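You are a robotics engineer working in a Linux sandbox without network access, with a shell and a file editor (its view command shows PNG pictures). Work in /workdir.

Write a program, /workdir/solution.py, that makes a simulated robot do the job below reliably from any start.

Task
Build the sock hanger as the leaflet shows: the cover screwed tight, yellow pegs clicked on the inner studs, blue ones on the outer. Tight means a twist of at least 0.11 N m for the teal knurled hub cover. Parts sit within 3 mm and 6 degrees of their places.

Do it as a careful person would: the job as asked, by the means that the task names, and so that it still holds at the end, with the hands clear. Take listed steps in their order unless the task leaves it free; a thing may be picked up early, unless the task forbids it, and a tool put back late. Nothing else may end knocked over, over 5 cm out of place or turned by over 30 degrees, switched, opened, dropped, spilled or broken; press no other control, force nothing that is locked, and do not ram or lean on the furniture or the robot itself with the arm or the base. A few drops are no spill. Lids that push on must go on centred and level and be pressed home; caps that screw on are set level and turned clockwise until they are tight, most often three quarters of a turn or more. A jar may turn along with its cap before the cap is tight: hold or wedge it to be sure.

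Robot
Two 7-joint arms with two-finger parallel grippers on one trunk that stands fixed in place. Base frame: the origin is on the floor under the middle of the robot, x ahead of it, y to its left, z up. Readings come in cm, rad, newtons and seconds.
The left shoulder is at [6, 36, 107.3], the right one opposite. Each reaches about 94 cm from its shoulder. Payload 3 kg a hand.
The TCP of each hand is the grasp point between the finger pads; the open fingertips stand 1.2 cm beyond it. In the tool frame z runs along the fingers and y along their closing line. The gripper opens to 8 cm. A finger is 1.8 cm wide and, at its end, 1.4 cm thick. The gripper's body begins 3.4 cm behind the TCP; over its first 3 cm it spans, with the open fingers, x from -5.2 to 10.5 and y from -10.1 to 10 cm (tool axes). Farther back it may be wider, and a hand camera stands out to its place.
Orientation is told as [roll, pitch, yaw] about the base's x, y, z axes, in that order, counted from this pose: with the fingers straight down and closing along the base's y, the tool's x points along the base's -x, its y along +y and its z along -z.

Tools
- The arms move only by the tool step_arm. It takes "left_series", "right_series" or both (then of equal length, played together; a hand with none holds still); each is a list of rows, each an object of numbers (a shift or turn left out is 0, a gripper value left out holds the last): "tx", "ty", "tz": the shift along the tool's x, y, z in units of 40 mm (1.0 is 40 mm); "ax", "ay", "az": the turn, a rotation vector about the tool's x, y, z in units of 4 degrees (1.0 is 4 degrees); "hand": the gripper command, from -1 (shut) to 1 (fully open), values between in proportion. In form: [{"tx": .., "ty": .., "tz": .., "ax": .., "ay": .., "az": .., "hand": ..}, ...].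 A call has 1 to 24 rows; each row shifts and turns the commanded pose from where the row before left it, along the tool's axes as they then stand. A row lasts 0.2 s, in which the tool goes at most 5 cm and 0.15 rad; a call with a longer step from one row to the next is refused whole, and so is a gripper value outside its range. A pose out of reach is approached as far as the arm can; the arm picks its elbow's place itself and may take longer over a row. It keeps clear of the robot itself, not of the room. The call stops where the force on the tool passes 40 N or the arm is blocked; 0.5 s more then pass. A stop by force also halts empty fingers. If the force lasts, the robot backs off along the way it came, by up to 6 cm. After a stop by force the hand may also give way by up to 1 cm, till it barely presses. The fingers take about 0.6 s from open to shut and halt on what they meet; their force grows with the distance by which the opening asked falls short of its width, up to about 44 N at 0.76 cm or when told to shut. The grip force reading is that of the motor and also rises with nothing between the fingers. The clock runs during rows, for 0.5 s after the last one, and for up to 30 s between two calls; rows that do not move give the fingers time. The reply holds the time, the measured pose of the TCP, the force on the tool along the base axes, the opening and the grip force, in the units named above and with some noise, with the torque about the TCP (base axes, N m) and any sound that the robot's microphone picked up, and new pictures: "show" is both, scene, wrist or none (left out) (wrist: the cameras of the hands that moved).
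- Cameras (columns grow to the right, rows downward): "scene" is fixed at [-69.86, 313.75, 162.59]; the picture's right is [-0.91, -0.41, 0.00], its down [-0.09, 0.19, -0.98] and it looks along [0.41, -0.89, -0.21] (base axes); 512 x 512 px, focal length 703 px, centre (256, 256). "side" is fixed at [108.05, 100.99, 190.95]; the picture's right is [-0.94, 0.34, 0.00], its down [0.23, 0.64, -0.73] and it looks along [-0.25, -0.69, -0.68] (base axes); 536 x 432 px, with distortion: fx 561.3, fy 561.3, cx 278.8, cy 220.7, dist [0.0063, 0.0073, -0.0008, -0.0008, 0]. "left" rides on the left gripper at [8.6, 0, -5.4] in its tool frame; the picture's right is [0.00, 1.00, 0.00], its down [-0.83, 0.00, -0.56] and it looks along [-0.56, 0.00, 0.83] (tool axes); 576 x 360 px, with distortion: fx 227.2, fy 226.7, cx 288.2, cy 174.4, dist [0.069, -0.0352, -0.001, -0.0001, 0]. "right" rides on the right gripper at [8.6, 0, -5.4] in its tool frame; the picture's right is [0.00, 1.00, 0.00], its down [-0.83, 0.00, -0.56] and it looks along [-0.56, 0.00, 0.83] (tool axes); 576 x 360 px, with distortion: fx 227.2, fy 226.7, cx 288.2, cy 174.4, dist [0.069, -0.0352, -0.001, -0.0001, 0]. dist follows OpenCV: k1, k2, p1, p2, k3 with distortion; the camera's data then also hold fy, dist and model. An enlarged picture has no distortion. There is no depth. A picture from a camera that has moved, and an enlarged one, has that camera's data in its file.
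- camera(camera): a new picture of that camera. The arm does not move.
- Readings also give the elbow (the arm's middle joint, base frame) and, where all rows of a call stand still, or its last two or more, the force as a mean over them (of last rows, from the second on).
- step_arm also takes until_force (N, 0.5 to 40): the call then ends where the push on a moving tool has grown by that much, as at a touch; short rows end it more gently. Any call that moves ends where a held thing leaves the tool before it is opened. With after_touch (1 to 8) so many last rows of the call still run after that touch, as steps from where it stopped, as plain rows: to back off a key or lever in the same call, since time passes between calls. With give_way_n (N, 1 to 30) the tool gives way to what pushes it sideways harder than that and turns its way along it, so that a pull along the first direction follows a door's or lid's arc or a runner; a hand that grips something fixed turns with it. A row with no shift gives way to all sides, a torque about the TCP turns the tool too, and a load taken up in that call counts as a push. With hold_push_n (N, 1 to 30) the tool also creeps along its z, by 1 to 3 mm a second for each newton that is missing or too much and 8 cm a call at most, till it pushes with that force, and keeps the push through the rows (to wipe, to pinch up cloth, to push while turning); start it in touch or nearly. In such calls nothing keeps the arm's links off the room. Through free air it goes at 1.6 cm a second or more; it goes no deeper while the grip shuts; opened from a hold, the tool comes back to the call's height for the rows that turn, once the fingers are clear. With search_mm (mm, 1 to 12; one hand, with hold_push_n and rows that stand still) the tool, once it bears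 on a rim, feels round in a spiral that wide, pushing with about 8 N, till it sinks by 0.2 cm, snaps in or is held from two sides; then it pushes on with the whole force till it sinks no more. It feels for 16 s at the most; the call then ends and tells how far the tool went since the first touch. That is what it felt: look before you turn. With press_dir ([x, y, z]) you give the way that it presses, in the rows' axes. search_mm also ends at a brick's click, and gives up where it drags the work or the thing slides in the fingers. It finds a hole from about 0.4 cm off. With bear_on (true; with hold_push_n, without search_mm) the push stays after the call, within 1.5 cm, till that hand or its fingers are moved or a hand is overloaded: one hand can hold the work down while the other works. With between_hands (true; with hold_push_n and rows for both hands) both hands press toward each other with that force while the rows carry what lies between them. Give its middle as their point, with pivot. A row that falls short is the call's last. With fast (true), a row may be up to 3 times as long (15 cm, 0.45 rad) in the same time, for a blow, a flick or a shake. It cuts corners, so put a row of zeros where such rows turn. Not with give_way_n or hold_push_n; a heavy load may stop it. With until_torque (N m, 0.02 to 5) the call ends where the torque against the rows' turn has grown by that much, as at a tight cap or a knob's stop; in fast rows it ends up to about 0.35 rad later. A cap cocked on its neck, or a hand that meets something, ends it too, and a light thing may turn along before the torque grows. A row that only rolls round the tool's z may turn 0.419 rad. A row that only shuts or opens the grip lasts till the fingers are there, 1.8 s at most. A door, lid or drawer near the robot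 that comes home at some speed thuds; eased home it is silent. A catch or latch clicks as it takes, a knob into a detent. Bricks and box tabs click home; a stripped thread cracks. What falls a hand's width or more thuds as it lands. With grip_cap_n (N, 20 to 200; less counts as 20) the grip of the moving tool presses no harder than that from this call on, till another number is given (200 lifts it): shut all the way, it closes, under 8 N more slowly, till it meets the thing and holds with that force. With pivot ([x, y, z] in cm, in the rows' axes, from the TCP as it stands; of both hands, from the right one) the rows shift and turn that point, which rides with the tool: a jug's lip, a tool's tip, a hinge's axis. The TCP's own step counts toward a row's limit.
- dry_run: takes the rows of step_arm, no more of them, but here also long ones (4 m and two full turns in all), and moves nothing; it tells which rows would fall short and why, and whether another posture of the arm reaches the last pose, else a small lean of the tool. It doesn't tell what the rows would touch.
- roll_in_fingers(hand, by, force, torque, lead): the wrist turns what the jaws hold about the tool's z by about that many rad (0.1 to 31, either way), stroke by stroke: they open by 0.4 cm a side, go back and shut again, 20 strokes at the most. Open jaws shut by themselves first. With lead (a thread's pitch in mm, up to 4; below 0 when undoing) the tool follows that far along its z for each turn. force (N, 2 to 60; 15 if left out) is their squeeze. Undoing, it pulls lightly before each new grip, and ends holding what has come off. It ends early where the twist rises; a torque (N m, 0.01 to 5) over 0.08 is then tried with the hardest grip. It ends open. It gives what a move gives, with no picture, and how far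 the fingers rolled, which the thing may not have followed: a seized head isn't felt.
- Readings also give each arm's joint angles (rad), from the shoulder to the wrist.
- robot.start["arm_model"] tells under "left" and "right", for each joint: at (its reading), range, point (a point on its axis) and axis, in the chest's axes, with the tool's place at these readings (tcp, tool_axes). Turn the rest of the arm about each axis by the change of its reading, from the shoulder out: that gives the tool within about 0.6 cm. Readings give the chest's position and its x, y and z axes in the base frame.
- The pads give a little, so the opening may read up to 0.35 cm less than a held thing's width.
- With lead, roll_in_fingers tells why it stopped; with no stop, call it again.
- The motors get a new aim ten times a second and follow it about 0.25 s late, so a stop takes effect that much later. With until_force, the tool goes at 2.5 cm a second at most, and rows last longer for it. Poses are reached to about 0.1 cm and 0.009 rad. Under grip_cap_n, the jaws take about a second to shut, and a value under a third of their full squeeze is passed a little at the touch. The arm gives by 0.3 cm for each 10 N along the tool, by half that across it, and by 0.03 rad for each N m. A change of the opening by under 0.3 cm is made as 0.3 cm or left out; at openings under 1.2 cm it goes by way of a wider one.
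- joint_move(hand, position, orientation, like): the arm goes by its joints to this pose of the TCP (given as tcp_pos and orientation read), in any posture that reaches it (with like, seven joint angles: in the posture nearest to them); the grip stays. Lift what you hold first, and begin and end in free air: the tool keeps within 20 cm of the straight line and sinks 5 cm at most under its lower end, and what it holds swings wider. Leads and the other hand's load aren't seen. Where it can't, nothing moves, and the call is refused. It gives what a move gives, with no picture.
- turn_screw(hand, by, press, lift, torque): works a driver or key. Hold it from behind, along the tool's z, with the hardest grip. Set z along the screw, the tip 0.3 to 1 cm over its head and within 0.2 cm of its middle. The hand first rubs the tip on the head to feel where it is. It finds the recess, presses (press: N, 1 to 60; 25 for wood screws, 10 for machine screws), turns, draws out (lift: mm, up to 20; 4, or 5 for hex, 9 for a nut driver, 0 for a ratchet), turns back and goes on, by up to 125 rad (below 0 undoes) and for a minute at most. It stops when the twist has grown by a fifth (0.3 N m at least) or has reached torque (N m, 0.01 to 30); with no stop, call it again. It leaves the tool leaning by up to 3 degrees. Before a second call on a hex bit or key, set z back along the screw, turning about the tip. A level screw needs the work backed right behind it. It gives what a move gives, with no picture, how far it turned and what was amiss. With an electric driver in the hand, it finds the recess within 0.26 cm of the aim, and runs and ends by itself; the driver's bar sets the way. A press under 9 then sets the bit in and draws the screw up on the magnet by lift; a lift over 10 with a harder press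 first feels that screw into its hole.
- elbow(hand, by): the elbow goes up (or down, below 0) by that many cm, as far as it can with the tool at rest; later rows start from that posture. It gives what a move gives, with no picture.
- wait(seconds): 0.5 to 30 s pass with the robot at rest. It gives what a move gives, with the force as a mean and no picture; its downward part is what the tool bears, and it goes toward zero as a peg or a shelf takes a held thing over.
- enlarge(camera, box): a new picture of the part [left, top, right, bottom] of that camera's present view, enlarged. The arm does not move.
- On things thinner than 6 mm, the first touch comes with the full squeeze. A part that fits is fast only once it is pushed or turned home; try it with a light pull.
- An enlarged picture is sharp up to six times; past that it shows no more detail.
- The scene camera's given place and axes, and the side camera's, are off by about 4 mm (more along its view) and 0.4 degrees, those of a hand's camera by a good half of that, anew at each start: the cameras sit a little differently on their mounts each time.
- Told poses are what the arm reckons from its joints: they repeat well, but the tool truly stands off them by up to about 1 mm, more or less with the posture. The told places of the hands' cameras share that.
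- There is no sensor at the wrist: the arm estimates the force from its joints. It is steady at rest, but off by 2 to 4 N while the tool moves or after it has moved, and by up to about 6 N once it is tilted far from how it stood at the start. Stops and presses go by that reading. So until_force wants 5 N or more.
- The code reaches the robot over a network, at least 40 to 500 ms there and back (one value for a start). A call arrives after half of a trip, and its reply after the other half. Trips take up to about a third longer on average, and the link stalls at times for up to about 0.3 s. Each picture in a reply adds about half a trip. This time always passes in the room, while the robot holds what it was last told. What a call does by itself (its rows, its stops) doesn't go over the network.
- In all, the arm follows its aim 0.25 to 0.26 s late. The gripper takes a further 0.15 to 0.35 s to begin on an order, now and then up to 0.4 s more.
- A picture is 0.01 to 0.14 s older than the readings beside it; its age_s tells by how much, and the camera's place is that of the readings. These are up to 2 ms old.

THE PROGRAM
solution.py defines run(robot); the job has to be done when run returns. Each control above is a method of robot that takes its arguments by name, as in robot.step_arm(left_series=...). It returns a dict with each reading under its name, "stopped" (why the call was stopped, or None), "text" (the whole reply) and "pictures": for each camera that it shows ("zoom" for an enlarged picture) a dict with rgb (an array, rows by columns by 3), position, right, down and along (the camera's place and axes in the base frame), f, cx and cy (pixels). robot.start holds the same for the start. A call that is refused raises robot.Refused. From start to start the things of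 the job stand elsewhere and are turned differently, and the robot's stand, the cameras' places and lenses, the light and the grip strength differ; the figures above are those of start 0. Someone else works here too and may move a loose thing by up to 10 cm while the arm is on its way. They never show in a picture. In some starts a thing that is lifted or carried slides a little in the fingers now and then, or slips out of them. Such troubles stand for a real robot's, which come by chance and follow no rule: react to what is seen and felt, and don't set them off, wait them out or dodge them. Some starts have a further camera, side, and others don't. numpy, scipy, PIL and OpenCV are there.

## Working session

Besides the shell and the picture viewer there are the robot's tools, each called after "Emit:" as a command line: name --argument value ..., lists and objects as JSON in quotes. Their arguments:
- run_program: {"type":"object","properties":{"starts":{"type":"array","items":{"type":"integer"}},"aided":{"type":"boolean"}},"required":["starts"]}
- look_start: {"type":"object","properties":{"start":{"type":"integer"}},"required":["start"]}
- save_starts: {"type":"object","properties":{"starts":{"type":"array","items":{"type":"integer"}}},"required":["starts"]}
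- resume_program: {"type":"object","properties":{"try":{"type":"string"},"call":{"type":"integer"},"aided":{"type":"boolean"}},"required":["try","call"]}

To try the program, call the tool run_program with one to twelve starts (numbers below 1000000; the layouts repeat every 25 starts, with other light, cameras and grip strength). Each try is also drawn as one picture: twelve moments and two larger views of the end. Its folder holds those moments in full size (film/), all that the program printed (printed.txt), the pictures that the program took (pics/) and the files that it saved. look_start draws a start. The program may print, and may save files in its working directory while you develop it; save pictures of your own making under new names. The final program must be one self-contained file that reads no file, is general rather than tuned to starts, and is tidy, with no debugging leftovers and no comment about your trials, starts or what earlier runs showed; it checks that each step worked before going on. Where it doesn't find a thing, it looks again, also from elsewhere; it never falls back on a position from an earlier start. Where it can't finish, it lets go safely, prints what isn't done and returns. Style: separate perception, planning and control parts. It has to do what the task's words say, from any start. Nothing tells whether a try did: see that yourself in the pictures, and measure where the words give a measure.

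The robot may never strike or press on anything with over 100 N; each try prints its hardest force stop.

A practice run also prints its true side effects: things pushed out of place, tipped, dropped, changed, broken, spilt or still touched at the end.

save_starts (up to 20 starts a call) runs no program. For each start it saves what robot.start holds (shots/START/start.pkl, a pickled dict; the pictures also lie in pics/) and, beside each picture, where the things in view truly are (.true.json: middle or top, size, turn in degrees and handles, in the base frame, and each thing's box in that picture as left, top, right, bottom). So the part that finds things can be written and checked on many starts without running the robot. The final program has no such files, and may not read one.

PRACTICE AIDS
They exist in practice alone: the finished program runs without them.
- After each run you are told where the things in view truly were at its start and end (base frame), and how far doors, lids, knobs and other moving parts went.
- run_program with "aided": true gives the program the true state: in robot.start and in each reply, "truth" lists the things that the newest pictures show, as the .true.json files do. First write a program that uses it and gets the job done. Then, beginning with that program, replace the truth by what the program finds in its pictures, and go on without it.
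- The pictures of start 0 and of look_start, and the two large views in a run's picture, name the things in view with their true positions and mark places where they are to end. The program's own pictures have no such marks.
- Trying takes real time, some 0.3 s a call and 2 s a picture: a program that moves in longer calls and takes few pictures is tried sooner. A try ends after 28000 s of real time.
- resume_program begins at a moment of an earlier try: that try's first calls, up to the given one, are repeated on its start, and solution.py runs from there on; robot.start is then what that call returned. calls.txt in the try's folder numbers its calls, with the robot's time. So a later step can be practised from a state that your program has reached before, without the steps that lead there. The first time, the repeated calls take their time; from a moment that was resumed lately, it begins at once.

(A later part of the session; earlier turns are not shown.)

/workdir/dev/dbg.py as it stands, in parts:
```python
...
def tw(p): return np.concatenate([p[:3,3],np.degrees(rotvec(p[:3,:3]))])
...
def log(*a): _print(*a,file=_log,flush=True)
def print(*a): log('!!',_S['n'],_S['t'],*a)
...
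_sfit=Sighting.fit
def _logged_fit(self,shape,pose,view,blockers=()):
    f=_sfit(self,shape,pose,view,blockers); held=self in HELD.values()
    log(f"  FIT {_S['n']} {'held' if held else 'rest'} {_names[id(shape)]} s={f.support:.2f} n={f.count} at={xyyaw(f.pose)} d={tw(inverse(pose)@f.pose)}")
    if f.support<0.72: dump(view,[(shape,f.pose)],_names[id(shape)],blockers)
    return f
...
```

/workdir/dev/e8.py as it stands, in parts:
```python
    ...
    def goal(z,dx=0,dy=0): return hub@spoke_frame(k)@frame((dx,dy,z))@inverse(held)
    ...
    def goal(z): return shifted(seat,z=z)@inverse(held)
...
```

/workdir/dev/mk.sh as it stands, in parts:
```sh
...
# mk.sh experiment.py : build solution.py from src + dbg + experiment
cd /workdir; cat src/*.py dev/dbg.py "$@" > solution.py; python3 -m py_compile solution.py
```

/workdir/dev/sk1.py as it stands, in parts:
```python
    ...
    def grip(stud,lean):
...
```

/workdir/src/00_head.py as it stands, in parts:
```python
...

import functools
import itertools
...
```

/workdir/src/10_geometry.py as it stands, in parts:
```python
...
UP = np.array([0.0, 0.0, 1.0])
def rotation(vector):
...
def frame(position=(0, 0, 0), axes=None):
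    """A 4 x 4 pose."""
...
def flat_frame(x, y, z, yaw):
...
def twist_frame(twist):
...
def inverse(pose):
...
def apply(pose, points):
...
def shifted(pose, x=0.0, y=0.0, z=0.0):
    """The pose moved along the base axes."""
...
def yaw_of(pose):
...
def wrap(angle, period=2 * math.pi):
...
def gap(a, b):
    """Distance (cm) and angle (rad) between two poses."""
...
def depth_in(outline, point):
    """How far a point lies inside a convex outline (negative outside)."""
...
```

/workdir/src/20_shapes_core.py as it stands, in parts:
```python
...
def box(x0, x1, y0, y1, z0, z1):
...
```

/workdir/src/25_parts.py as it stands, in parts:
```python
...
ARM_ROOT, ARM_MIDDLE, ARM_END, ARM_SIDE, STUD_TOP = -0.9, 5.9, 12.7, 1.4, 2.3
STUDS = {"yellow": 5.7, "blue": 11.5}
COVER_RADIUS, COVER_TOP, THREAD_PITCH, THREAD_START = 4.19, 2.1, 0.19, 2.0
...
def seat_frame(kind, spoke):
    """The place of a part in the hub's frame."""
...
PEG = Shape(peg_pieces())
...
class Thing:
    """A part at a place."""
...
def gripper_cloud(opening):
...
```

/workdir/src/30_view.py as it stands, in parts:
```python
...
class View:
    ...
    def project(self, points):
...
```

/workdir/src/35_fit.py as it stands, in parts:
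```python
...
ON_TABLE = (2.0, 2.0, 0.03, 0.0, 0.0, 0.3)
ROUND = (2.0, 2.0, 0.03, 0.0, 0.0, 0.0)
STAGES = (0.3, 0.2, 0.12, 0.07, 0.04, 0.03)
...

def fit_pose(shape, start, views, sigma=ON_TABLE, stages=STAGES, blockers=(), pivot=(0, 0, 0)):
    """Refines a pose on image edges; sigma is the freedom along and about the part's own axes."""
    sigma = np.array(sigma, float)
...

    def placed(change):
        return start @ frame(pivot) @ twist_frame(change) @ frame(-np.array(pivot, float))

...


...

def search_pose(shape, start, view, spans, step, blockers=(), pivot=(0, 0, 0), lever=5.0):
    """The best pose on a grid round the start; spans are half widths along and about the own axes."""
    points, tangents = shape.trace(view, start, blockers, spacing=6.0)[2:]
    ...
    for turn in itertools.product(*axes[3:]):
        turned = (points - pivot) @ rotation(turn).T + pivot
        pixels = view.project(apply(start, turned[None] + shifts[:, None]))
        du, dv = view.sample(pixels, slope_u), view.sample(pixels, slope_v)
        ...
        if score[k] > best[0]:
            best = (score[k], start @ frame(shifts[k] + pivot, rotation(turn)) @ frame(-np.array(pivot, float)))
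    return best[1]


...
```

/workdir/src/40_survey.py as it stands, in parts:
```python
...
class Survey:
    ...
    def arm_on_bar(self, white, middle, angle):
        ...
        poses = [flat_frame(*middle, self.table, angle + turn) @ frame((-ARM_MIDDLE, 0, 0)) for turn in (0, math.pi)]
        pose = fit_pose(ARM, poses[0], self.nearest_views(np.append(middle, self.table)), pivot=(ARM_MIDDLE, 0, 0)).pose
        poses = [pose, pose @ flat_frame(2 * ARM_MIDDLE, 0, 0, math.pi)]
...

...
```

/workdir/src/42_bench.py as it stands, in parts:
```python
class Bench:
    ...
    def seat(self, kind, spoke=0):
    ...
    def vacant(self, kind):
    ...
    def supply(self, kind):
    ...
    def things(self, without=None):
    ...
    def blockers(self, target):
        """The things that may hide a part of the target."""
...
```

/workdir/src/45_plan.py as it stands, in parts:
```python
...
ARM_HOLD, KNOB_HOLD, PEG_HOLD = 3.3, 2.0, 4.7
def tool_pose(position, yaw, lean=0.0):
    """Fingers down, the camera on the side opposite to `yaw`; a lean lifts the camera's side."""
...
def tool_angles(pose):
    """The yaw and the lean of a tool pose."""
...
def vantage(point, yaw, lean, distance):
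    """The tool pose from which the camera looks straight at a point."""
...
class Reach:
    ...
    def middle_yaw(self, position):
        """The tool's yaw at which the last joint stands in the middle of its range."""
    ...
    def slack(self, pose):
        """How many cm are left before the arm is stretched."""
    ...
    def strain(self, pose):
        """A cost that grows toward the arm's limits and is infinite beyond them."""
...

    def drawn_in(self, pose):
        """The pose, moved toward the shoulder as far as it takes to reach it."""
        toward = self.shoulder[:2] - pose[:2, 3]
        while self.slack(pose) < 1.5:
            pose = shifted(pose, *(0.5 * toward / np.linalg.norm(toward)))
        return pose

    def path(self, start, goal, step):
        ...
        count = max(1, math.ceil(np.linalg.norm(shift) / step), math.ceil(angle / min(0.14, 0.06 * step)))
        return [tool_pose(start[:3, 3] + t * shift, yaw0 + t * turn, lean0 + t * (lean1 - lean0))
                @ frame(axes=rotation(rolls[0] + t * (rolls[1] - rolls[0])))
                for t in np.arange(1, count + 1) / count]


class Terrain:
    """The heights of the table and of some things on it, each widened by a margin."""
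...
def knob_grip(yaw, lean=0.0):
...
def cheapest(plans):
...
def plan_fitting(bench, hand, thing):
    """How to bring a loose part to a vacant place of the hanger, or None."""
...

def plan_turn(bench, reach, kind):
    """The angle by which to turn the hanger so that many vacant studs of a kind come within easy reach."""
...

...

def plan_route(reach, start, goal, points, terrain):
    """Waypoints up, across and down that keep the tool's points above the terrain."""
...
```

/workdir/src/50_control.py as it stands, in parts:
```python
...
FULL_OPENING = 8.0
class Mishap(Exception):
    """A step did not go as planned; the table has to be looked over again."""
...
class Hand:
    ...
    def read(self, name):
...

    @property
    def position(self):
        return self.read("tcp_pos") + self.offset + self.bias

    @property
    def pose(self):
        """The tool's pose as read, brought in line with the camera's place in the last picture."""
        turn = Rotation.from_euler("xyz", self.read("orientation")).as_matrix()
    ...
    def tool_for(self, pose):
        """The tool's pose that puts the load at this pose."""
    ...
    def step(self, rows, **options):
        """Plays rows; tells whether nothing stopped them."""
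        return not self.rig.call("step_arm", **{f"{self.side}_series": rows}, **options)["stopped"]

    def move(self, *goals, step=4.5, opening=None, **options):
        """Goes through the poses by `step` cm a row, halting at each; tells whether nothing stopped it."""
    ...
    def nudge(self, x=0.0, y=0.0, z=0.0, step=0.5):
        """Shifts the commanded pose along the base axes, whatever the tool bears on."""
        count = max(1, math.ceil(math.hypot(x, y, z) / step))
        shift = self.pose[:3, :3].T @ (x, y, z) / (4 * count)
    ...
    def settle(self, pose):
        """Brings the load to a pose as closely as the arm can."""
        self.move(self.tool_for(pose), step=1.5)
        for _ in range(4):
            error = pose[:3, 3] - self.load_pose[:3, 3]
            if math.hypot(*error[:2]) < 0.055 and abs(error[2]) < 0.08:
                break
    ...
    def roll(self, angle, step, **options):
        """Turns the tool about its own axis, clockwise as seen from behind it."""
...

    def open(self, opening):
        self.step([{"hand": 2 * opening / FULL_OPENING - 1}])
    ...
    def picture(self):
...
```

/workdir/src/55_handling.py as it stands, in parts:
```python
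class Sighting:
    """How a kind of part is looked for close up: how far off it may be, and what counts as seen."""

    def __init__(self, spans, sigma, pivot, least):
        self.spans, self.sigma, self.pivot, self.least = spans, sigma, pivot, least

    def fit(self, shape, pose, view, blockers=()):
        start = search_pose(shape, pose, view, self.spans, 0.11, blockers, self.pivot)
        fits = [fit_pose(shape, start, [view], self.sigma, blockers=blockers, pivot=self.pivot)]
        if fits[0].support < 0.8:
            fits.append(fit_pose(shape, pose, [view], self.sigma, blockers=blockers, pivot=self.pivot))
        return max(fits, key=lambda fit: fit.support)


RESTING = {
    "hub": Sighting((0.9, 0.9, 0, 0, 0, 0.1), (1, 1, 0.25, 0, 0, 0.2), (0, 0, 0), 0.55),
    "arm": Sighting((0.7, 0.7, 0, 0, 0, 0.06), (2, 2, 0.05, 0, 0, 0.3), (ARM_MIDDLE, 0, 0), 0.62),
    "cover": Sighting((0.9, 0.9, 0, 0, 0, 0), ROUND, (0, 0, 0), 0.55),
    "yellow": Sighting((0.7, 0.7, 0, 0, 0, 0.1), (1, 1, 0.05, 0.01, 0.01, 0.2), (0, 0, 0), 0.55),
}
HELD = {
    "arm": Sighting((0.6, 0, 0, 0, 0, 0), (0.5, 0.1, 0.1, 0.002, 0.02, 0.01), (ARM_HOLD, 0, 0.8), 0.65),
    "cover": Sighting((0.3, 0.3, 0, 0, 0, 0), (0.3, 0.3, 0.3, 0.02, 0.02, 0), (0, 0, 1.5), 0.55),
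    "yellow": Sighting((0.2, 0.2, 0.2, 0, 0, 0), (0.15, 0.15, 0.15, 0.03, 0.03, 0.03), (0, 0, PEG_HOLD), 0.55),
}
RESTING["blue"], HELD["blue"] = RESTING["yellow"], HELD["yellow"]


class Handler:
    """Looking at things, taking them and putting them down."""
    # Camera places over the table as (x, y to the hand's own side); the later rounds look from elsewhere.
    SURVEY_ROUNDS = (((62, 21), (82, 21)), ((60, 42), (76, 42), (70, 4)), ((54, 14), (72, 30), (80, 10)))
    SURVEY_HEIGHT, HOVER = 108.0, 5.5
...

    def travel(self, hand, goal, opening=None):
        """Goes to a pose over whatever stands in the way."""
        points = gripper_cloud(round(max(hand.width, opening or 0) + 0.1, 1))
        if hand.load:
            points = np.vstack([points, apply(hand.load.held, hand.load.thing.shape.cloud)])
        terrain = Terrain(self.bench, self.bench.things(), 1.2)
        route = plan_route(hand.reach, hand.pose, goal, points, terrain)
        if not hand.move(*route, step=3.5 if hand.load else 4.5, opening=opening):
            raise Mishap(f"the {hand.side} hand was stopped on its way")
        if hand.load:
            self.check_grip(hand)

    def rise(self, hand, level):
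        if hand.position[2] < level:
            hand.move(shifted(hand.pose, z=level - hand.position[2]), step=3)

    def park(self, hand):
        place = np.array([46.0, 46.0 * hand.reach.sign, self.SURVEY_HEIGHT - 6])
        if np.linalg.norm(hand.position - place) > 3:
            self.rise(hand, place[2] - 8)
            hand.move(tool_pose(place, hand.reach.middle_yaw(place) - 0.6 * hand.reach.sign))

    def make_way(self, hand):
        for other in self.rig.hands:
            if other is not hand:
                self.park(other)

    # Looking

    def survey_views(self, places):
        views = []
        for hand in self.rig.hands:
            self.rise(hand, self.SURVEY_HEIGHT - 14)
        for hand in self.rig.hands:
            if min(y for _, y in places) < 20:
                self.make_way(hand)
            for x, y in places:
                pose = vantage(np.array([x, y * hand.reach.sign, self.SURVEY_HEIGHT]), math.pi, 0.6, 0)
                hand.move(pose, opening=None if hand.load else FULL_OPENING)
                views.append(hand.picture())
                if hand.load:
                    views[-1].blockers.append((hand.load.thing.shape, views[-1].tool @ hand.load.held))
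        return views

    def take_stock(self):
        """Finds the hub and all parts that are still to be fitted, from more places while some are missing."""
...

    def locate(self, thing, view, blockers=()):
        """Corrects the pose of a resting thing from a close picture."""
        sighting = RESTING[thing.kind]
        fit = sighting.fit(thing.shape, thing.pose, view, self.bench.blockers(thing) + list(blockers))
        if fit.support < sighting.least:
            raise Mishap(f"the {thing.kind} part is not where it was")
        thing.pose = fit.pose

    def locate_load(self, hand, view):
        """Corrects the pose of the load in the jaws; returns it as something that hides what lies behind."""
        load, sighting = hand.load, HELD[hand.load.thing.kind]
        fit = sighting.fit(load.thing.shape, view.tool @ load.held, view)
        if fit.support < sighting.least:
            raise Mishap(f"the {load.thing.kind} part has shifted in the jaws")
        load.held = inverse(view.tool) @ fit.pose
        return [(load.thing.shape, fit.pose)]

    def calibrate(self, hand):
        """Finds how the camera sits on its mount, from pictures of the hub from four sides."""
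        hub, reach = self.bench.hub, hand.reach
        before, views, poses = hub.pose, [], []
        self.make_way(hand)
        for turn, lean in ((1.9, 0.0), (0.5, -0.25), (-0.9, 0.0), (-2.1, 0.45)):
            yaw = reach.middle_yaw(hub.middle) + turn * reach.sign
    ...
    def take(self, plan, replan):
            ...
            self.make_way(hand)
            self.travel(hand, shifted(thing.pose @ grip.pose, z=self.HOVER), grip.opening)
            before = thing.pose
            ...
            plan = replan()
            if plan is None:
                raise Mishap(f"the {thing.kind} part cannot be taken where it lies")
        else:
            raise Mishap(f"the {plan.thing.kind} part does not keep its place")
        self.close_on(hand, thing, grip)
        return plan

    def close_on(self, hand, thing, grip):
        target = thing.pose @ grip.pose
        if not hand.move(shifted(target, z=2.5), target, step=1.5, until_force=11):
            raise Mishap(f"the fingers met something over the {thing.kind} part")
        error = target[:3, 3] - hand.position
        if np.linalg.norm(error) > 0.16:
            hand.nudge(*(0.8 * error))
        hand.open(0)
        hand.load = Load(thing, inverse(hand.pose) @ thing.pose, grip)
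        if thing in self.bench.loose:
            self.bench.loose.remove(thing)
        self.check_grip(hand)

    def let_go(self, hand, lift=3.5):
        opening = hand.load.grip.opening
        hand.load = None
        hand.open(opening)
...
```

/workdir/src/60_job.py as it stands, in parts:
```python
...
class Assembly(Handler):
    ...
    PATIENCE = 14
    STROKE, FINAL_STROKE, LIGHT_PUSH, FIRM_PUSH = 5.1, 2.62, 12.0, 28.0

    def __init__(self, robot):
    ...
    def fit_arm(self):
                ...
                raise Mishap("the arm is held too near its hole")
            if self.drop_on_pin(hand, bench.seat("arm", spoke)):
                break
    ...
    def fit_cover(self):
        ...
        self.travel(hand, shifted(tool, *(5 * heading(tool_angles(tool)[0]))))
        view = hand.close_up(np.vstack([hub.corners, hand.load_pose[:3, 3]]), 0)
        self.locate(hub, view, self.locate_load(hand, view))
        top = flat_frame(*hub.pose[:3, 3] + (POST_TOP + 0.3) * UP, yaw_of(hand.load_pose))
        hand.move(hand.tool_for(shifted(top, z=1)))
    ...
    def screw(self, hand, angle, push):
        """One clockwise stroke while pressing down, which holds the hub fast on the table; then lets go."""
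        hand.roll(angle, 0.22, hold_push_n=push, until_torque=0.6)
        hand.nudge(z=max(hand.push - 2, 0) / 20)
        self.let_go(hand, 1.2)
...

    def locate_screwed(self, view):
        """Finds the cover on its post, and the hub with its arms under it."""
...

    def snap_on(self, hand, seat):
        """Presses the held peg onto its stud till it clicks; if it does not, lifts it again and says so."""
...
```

```bash
cd /workdir; git init -q 2>/dev/null; cat > .gitignore <<'E'
runs
shots
pics
start0
*.png
__pycache__
E
git add -A >/dev/null; git commit -qm draft; python3 - <<'E'
import re
def sub(f,a,b,n=1):
    s=open(f).read(); assert s.count(a)>=1,(f,a); s=s.replace(a,b) if n==0 else s.replace(a,b,n); open(f,'w').write(s)
# ---- fit: basis instead of pivot
f='src/35_fit.py'
sub(f,'''def fit_pose(shape, start, views, sigma=ON_TABLE, stages=STAGES, blockers=(), pivot=(0, 0, 0)):
    """Refines a pose on image edges; sigma is the freedom along and about the part's own axes."""''',
'''def fit_pose(shape, start, views, sigma=ON_TABLE, stages=STAGES, blockers=(), basis=np.eye(4)):
    """Refines a pose on image edges; sigma is the freedom along and about the axes of a basis in the part's frame."""''')
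sub(f,"return start @ frame(pivot) @ twist_frame(change) @ frame(-np.array(pivot, float))","return start @ basis @ twist_frame(change) @ inverse(basis)")
sub(f,'''blockers=(), pivot=(0, 0, 0), lever=5.0):
    """The best pose on a grid round the start; spans are half widths along and about the own axes."""''','''blockers=(), basis=np.eye(4), lever=5.0):
    """The best pose on a grid round the start; spans are half widths along and about the axes of the basis."""''')
sub(f,'''        turned = (points - pivot) @ rotation(turn).T + pivot
        pixels = view.project(apply(start, turned[None] + shifts[:, None]))''','''        turned = apply(inverse(basis), points) @ rotation(turn).T
        pixels = view.project(apply(start @ basis, turned[None] + shifts[:, None]))''')
sub(f,"start @ frame(shifts[k] + pivot, rotation(turn)) @ frame(-np.array(pivot, float)))","start @ basis @ frame(shifts[k], rotation(turn)) @ inverse(basis))")
sub('src/40_survey.py',"pivot=(ARM_MIDDLE, 0, 0)).pose","basis=frame((ARM_MIDDLE, 0, 0))).pose")
# ---- plan
f='src/45_plan.py'
sub(f,'''    def drawn_in(self, pose):
        """The pose, moved toward the shoulder as far as it takes to reach it."""
        toward = self.shoulder[:2] - pose[:2, 3]
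        while self.slack(pose) < 1.5:
            pose = shifted(pose, *(0.5 * toward / np.linalg.norm(toward)))
        return pose
''','''    def drawn_in(self, pose, slack=1.5):
        """The pose, moved toward the shoulder as far as it takes to reach it."""
        toward = self.shoulder[:2] - pose[:2, 3]
        for _ in range(200):
            if self.slack(pose) >= slack:
                break
            pose = shifted(pose, *(0.2 * toward / np.linalg.norm(toward)))
        return pose
''')
sub(f,'''        return [tool_pose(start[:3, 3] + t * shift, yaw0 + t * turn, lean0 + t * (lean1 - lean0))
                @ frame(axes=rotation(rolls[0] + t * (rolls[1] - rolls[0])))
                for t in np.arange(1, count + 1) / count]
''','''        slack = min(self.slack(start), self.slack(goal), 1.8) - 0.3
        while True:
            poses = [self.drawn_in(tool_pose(start[:3, 3] + t * shift, yaw0 + t * turn, lean0 + t * (lean1 - lean0))
                                   @ frame(axes=rotation(rolls[0] + t * (rolls[1] - rolls[0]))), slack)
                     for t in np.arange(1, count + 1) / count]
            if all(gap(a, b)[0] < 4.9 for a, b in zip([start] + poses, poses)):
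                return poses
            count += 2
''')
s=open(f).read()
a=s.index('def plan_turn'); b=s.index('def plan_route')
s=s[:a]+'''def plan_turn(bench, hand, kind):
    """The pose to which to turn the hanger so that many vacant studs of a kind come within reach, or None."""
    def easy(seat):
        tools = [seat @ tool_pose((0, 0, PEG_HOLD), yaw) for yaw in (math.pi / 2, -math.pi / 2)]
        return depth_in(bench.top, seat[:2, 3]) > 2 and min(map(hand.reach.strain, tools)) < 0.3

    def merit(pose):
        counts = {colour: sum(easy(pose @ seat_frame(colour, k)) for k in bench.vacant(colour)) for colour in STUDS}
        return 10 * counts[kind] + sum(counts.values()) - 0.2 * gap(bench.hub.pose, pose)[1]

    poses = [bench.hub.pose @ flat_frame(0, 0, 0, angle) for angle in np.radians(np.arange(-175, 180, 10)) if abs(angle) > 0.2]
    for pose in sorted(poses, key=merit, reverse=True):
        turned = copy.copy(bench)
        turned.hub = Thing("hub", pose)
        plan = cheapest(plan_fitting(turned, hand, thing) for thing in bench.supply(kind))
        if plan and hand.reach.strain(plan.goal @ plan.grip.pose) < 0.6 and depth_in(bench.top, plan.goal[:2, 3]) > 2:
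            return pose
    return None


'''+s[b:]
open(f,'w').write(s)
sub('src/00_head.py','import functools','import copy\nimport functools')
# ---- control
f='src/50_control.py'
sub(f,'''        """Plays rows; tells whether nothing stopped them."""
        return not self.rig.call("step_arm", **{f"{self.side}_series": rows}, **options)["stopped"]
''','''        """Plays rows; tells whether nothing stopped them and none fell short."""
        reply = self.rig.call("step_arm", **{f"{self.side}_series": rows}, **options)
        return not reply["stopped"] and "out of reach" not in reply["text"]
''')
sub(f,"count = max(1, math.ceil(math.hypot(x, y, z) / step))","count = min(max(1, math.ceil(math.hypot(x, y, z) / step)), 23)")
sub(f,'''    @property
    def load_pose(self):''','''    @property
    def twisted(self):
        """Whether the upper arm has rolled so far that the shoulder's joints may run out of range."""
        return abs(self.read("joint angles")[2]) > 1.0

    @property
    def load_pose(self):''')
sub(f,'''        self.move(self.tool_for(pose), step=1.5)
        for _ in range(4):''','''        if not self.move(self.tool_for(pose), step=1.5):
            raise Mishap(f"the {self.load.thing.kind} part cannot be brought to its place")
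        for _ in range(4):''')
sub(f,'''    def open(self, opening):''','''    def untwist(self, pose):
        """Goes to a pose in free air by the joints, in the posture with the elbow straight up."""
        out = pose[:2, 3] - self.reach.shoulder[:2]
        like = [-self.reach.sign * math.atan2(out[1], out[0]), 0.2, 0.0, 2.0, 0.0, 1.0, -1.0]
        self.rig.call("joint_move", hand=self.side, position=pose[:3, 3].tolist(),
                      orientation=[0.0, 0.0, tool_angles(pose)[0]], like=like)

    def open(self, opening):''')
# ---- handling
f='src/55_handling.py'
s=open(f).read()
a=s.index('class Sighting'); b=s.index('class Handler')
s='''class Sighting:
    """How a kind of part is looked for close up: how far off it may be, and what counts as seen."""

    def __init__(self, spans, sigma, least):
        self.spans, self.sigma, self.least = spans, sigma, least

    def fit(self, shape, pose, view, basis, blockers=()):
        start = search_pose(shape, pose, view, self.spans, 0.11, blockers, basis)
        fits = [fit_pose(shape, start, [view], self.sigma, blockers=blockers, basis=basis)]
        if fits[0].support < 0.8:
            fits.append(fit_pose(shape, pose, [view], self.sigma, blockers=blockers, basis=basis))
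        return max(fits, key=lambda fit: fit.support)


# A resting part may be off along its own axes; a held one slides between the pads and tips about their line.
RESTING = {
    "hub": Sighting((0.9, 0.9, 0, 0, 0, 0.1), (1, 1, 0.25, 0, 0, 0.2), 0.55),
    "arm": Sighting((0.7, 0.7, 0, 0, 0, 0.08), (2, 2, 0.05, 0, 0, 0.3), 0.62),
    "cover": Sighting((0.9, 0.9, 0, 0, 0, 0), ROUND, 0.55),
    "yellow": Sighting((0.7, 0.7, 0, 0, 0, 0.1), (1, 1, 0.05, 0.01, 0.01, 0.2), 0.55),
}
RESTING["blue"] = RESTING["yellow"]
HELD = Sighting((0.55, 0, 0.33, 0, 0.2, 0), (0.3, 0.1, 0.12, 0.01, 0.08, 0.015), 0.55)


'''+s[b:]
open(f,'w').write(s)
sub(f,"(((62, 21), (82, 21)), ((60, 42), (76, 42), (70, 4)), ((54, 14), (72, 30), (80, 10)))","(((82, 21), (65, 21)), ((80, 42), (70, 42), (70, 4)), ((80, 10), (74, 30), (62, 8)))")
s=open(f).read()
a=s.index('    def travel'); b=s.index('    def make_way')
s=s[:a]+'''    def travel(self, hand, goal, opening=None):
        """Goes to a pose over whatever stands in the way, by way of the parking place if the posture needs it."""
        points = gripper_cloud(round(max(hand.width, opening or 0) + 0.1, 1))
        if hand.load:
            points = np.vstack([points, apply(hand.load.held, hand.load.thing.shape.cloud)])
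        terrain = Terrain(self.bench, self.bench.things(), 1.2)
        self.make_way(hand)
        if hand.twisted and not hand.load:
            self.park(hand)
        for _ in range(2):
            route = plan_route(hand.reach, hand.pose, goal, points, terrain)
            arrived = hand.move(*route, step=3.5 if hand.load else 4.5, opening=opening)
            if hand.load:
                self.check_grip(hand)
            if arrived:
                return
            if self.rig.reading["stopped"]:
                break
            self.park(hand)
        raise Mishap(f"the {hand.side} hand did not get to where it was sent")

    def rise(self, hand, level):
        if hand.position[2] < level:
            hand.move(shifted(hand.pose, z=level - hand.position[2]), step=3)

    def park(self, hand):
        place = np.array([58.0, 64.0 * hand.reach.sign, self.SURVEY_HEIGHT - 6])
        pose = tool_pose(place, hand.reach.middle_yaw(place) - 0.6 * hand.reach.sign)
        if np.linalg.norm(hand.position - place) > 3:
            self.rise(hand, place[2] - 8)
            hand.move(pose)
        if abs(hand.read("joint angles")[2]) > 0.5 or np.linalg.norm(hand.position - place) > 3:
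            hand.untwist(pose)

'''+s[b:]
a=s.index('    def survey_views'); b=s.index('    def take_stock')
s=s[:a]+'''    def survey_views(self, places):
        views = []
        for hand in sorted(self.rig.hands, key=lambda hand: abs(hand.position[1])):
            self.make_way(hand)
            self.rise(hand, self.SURVEY_HEIGHT - 14)
            for x, y in places:
                pose = vantage(np.array([x, y * hand.reach.sign, self.SURVEY_HEIGHT]), math.pi, 0.6, 0)
                hand.move(pose, opening=None if hand.load else FULL_OPENING)
                views.append(hand.picture())
                if hand.load:
                    views[-1].blockers.append((hand.load.thing.shape, views[-1].tool @ hand.load.held))
        return views

'''+s[b:]
a=s.index('    def locate(self'); b=s.index('    def calibrate')
s=s[:a]+'''    def locate(self, thing, view, blockers=()):
        """Corrects the pose of a resting thing from a close picture."""
        sighting, basis = RESTING[thing.kind], frame((ARM_MIDDLE if thing.kind == "arm" else 0, 0, 0))
        fit = sighting.fit(thing.shape, thing.pose, view, basis, self.bench.blockers(thing) + list(blockers))
        if fit.support < sighting.least:
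            raise Mishap(f"the {thing.kind} part is not where it was")
        thing.pose = fit.pose

    def locate_load(self, hand):
        """Corrects the pose of the load in the jaws; returns it as something that hides what lies behind."""
        load = hand.load
        points = apply(load.held, load.thing.shape.corners)
        view = hand.close_up(apply(hand.pose, points[points[:, 0] > -4]), 0.7)
        fit = HELD.fit(load.thing.shape, view.tool @ load.held, view, inverse(load.held))
        if fit.support < HELD.least:
            raise Mishap(f"the {load.thing.kind} part has shifted in the jaws")
        load.held = inverse(view.tool) @ fit.pose
        return [(load.thing.shape, fit.pose)]

'''+s[b:]
s=s.replace('''        before, views, poses = hub.pose, [], []
        self.make_way(hand)
''','''        before, views, poses = hub.pose, [], []
''').replace('''            self.make_way(hand)
            self.travel(hand, shifted(thing.pose''','''            self.travel(hand, shifted(thing.pose''')
open(f,'w').write(s)
# ---- job
f='src/60_job.py'
sub(f,'''        for _ in range(4):
            view = hand.close_up(np.vstack([hub.corners, apply(hand.load_pose, (2, 0, 1))]), 0)
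            self.locate(hub, view, self.locate_load(hand, view))''','''        for miss in self.MISSES:
            self.locate(hub, hand.close_up(hub.corners, 0), self.locate_load(hand))''')
sub(f,'if self.drop_on_pin(hand, bench.seat("arm", spoke)):','if self.drop_on_pin(hand, bench.seat("arm", spoke) @ frame(miss)):')
sub(f,'''    STROKE, FINAL_STROKE, LIGHT_PUSH, FIRM_PUSH = 5.1, 2.62, 12.0, 28.0
''','''    STROKE, FINAL_STROKE, LIGHT_PUSH, FIRM_PUSH = 5.1, 0.75, 12.0, 28.0
    # Where to aim beside the seen place of a pin or stud, one try after the other.
    MISSES = ((0, 0, 0), (0, 0, 0), (0.15, 0, 0), (-0.15, 0, 0), (0, 0.15, 0), (0, -0.15, 0))
''')
sub(f,'''        view = hand.close_up(np.vstack([hub.corners, hand.load_pose[:3, 3]]), 0)
        self.locate(hub, view, self.locate_load(hand, view))
''','''        self.locate(hub, hand.close_up(hub.corners, 0), self.locate_load(hand))
''')
s=open(f).read()
a=s.index('        self.make_way(hand)\n        firm = False'); b=s.index('    def locate_screwed')
s=s[:a]+'''        firm, last_height = False, math.inf
        for _ in range(12):
            point = hub.pose[:3, 3] + (THREAD_START + KNOB_HOLD + 2.2) * UP
            self.travel(hand, self.stroke_start(hand, point), 4.6)
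            view, before = hand.close_up(hub.corners, 0.5), yaw_of(hub.pose)
            cover = self.locate_screwed(view)
            height = cover.pose[2, 3] - hub.pose[2, 3] - ARM_SIDE
            if firm and height < 0.2 and abs(wrap(yaw_of(hub.pose) - before, math.pi / 3)) > 0.2:
                self.tight = True
                return self.take_stock()
            firm, last_height = not firm and (height < 0.1 or height > last_height - 0.07), height
            cover.pose = frame(cover.pose[:3, 3])
            self.close_on(hand, cover, knob_grip(tool_angles(hand.pose)[0]))
            self.screw(hand, *((self.FINAL_STROKE, self.FIRM_PUSH) if firm else (self.STROKE, self.LIGHT_PUSH)))
        raise Mishap("the cover does not get tight")

'''+s[b:]
s=s.replace('''        hand.roll(angle, 0.22, hold_push_n=push, until_torque=0.6)
''','''        hand.step([{}] * 4, hold_push_n=push)
        hand.roll(angle, min(0.22, angle / 12), hold_push_n=push, until_torque=0.7)
''')
a=s.index('        if plan is None:\n            angle = plan_turn'); b=s.index('    def snap_on')
s=s[:a]+'''        if plan is None:
            pose = plan_turn(bench, hand, colour)
            return self.fetch(bench.supply(colour)) if pose is None else self.move_hanger(pose)
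        arm = Thing("arm", bench.seat("arm", plan.spoke))
        on_arm = inverse(arm.pose) @ plan.goal
        self.travel(hand, hand.tool_for(shifted(plan.goal, z=2.2)))
        for miss in self.MISSES:
            around = apply(arm.pose @ on_arm, box(-3.5, 3.5, -1, 1, -ARM_SIDE, 0))
            self.locate(arm, hand.close_up(around), self.locate_load(hand))
            if self.snap_on(hand, arm.pose @ on_arm @ frame(miss)):
                break
        else:
            raise Mishap("the peg does not click onto its stud")
        askew = wrap(yaw_of(arm.pose) - yaw_of(bench.seat("arm", plan.spoke)))
        if abs(askew) > 0.012:
            straight = arm.pose @ flat_frame(0, 0, 0, -askew)
            hand.move(straight @ inverse(arm.pose) @ hand.pose, step=0.2)
            arm.pose = straight
        self.let_go(hand)
        peg = Thing(colour, arm.pose @ on_arm)
        self.check_seat(peg, plan.spoke, hand.close_up(peg.corners, 1.0), (0.3, 0.3, 0.3, 0.05, 0.05, 0.1))

'''+s[b:]
s=s.replace('''            if hand.load:
                self.make_way(hand)
                spots''','''            if hand.load:
                spots''')
open(f,'w').write(s)
f='dev/dbg.py'
sub(f,'''def _logged_fit(self,shape,pose,view,blockers=()):
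    f=_sfit(self,shape,pose,view,blockers); held=self in HELD.values()''','''def _logged_fit(self,shape,pose,view,basis,blockers=()):
    f=_sfit(self,shape,pose,view,basis,blockers); held=self is HELD''')
sub(f,"d={tw(inverse(pose)@f.pose)}","d={tw(inverse(pose@basis)@f.pose@basis)}")
sub(f,"if f.support<0.72: dump","if f.support<0.72 or (held and (shape is not PEG or gap(pose,f.pose)[0]>0.2)): dump")
E
dev/mk.sh; grep -n "close_up(hub.corners, 0), self.locate_load" src/60_job.py
```

```text
148:            self.locate(hub, hand.close_up(hub.corners, 0), self.locate_load(hand))
195:        self.locate(hub, hand.close_up(hub.corners, 0), self.locate_load(hand))bash: git: command not found
bash: git: command not found
```

```bash
cd /workdir; mkdir -p bak; cp -r src bak/a; cat > dev/sum.py <<'E'
import sys,glob,re
for d in sorted(glob.glob(f'/workdir/runs/{sys.argv[1]}_*')):
    L=open(d+'/log.txt').read().split('\n'); print('==',d.split('/')[-1])
    for l in L:
        if l.startswith('!!') or 'Error' in l or 'stopped in' in l or 'out of reach' in l or ('heard' in l and 'snap' not in l) or 'left the' in l:
            print('  ',re.sub(r'F=.*j=\[[^]]*\]','',l.strip())[:int(sys.argv[2]) if len(sys.argv)>2 else 170])
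E
```

```text
(no output)
```

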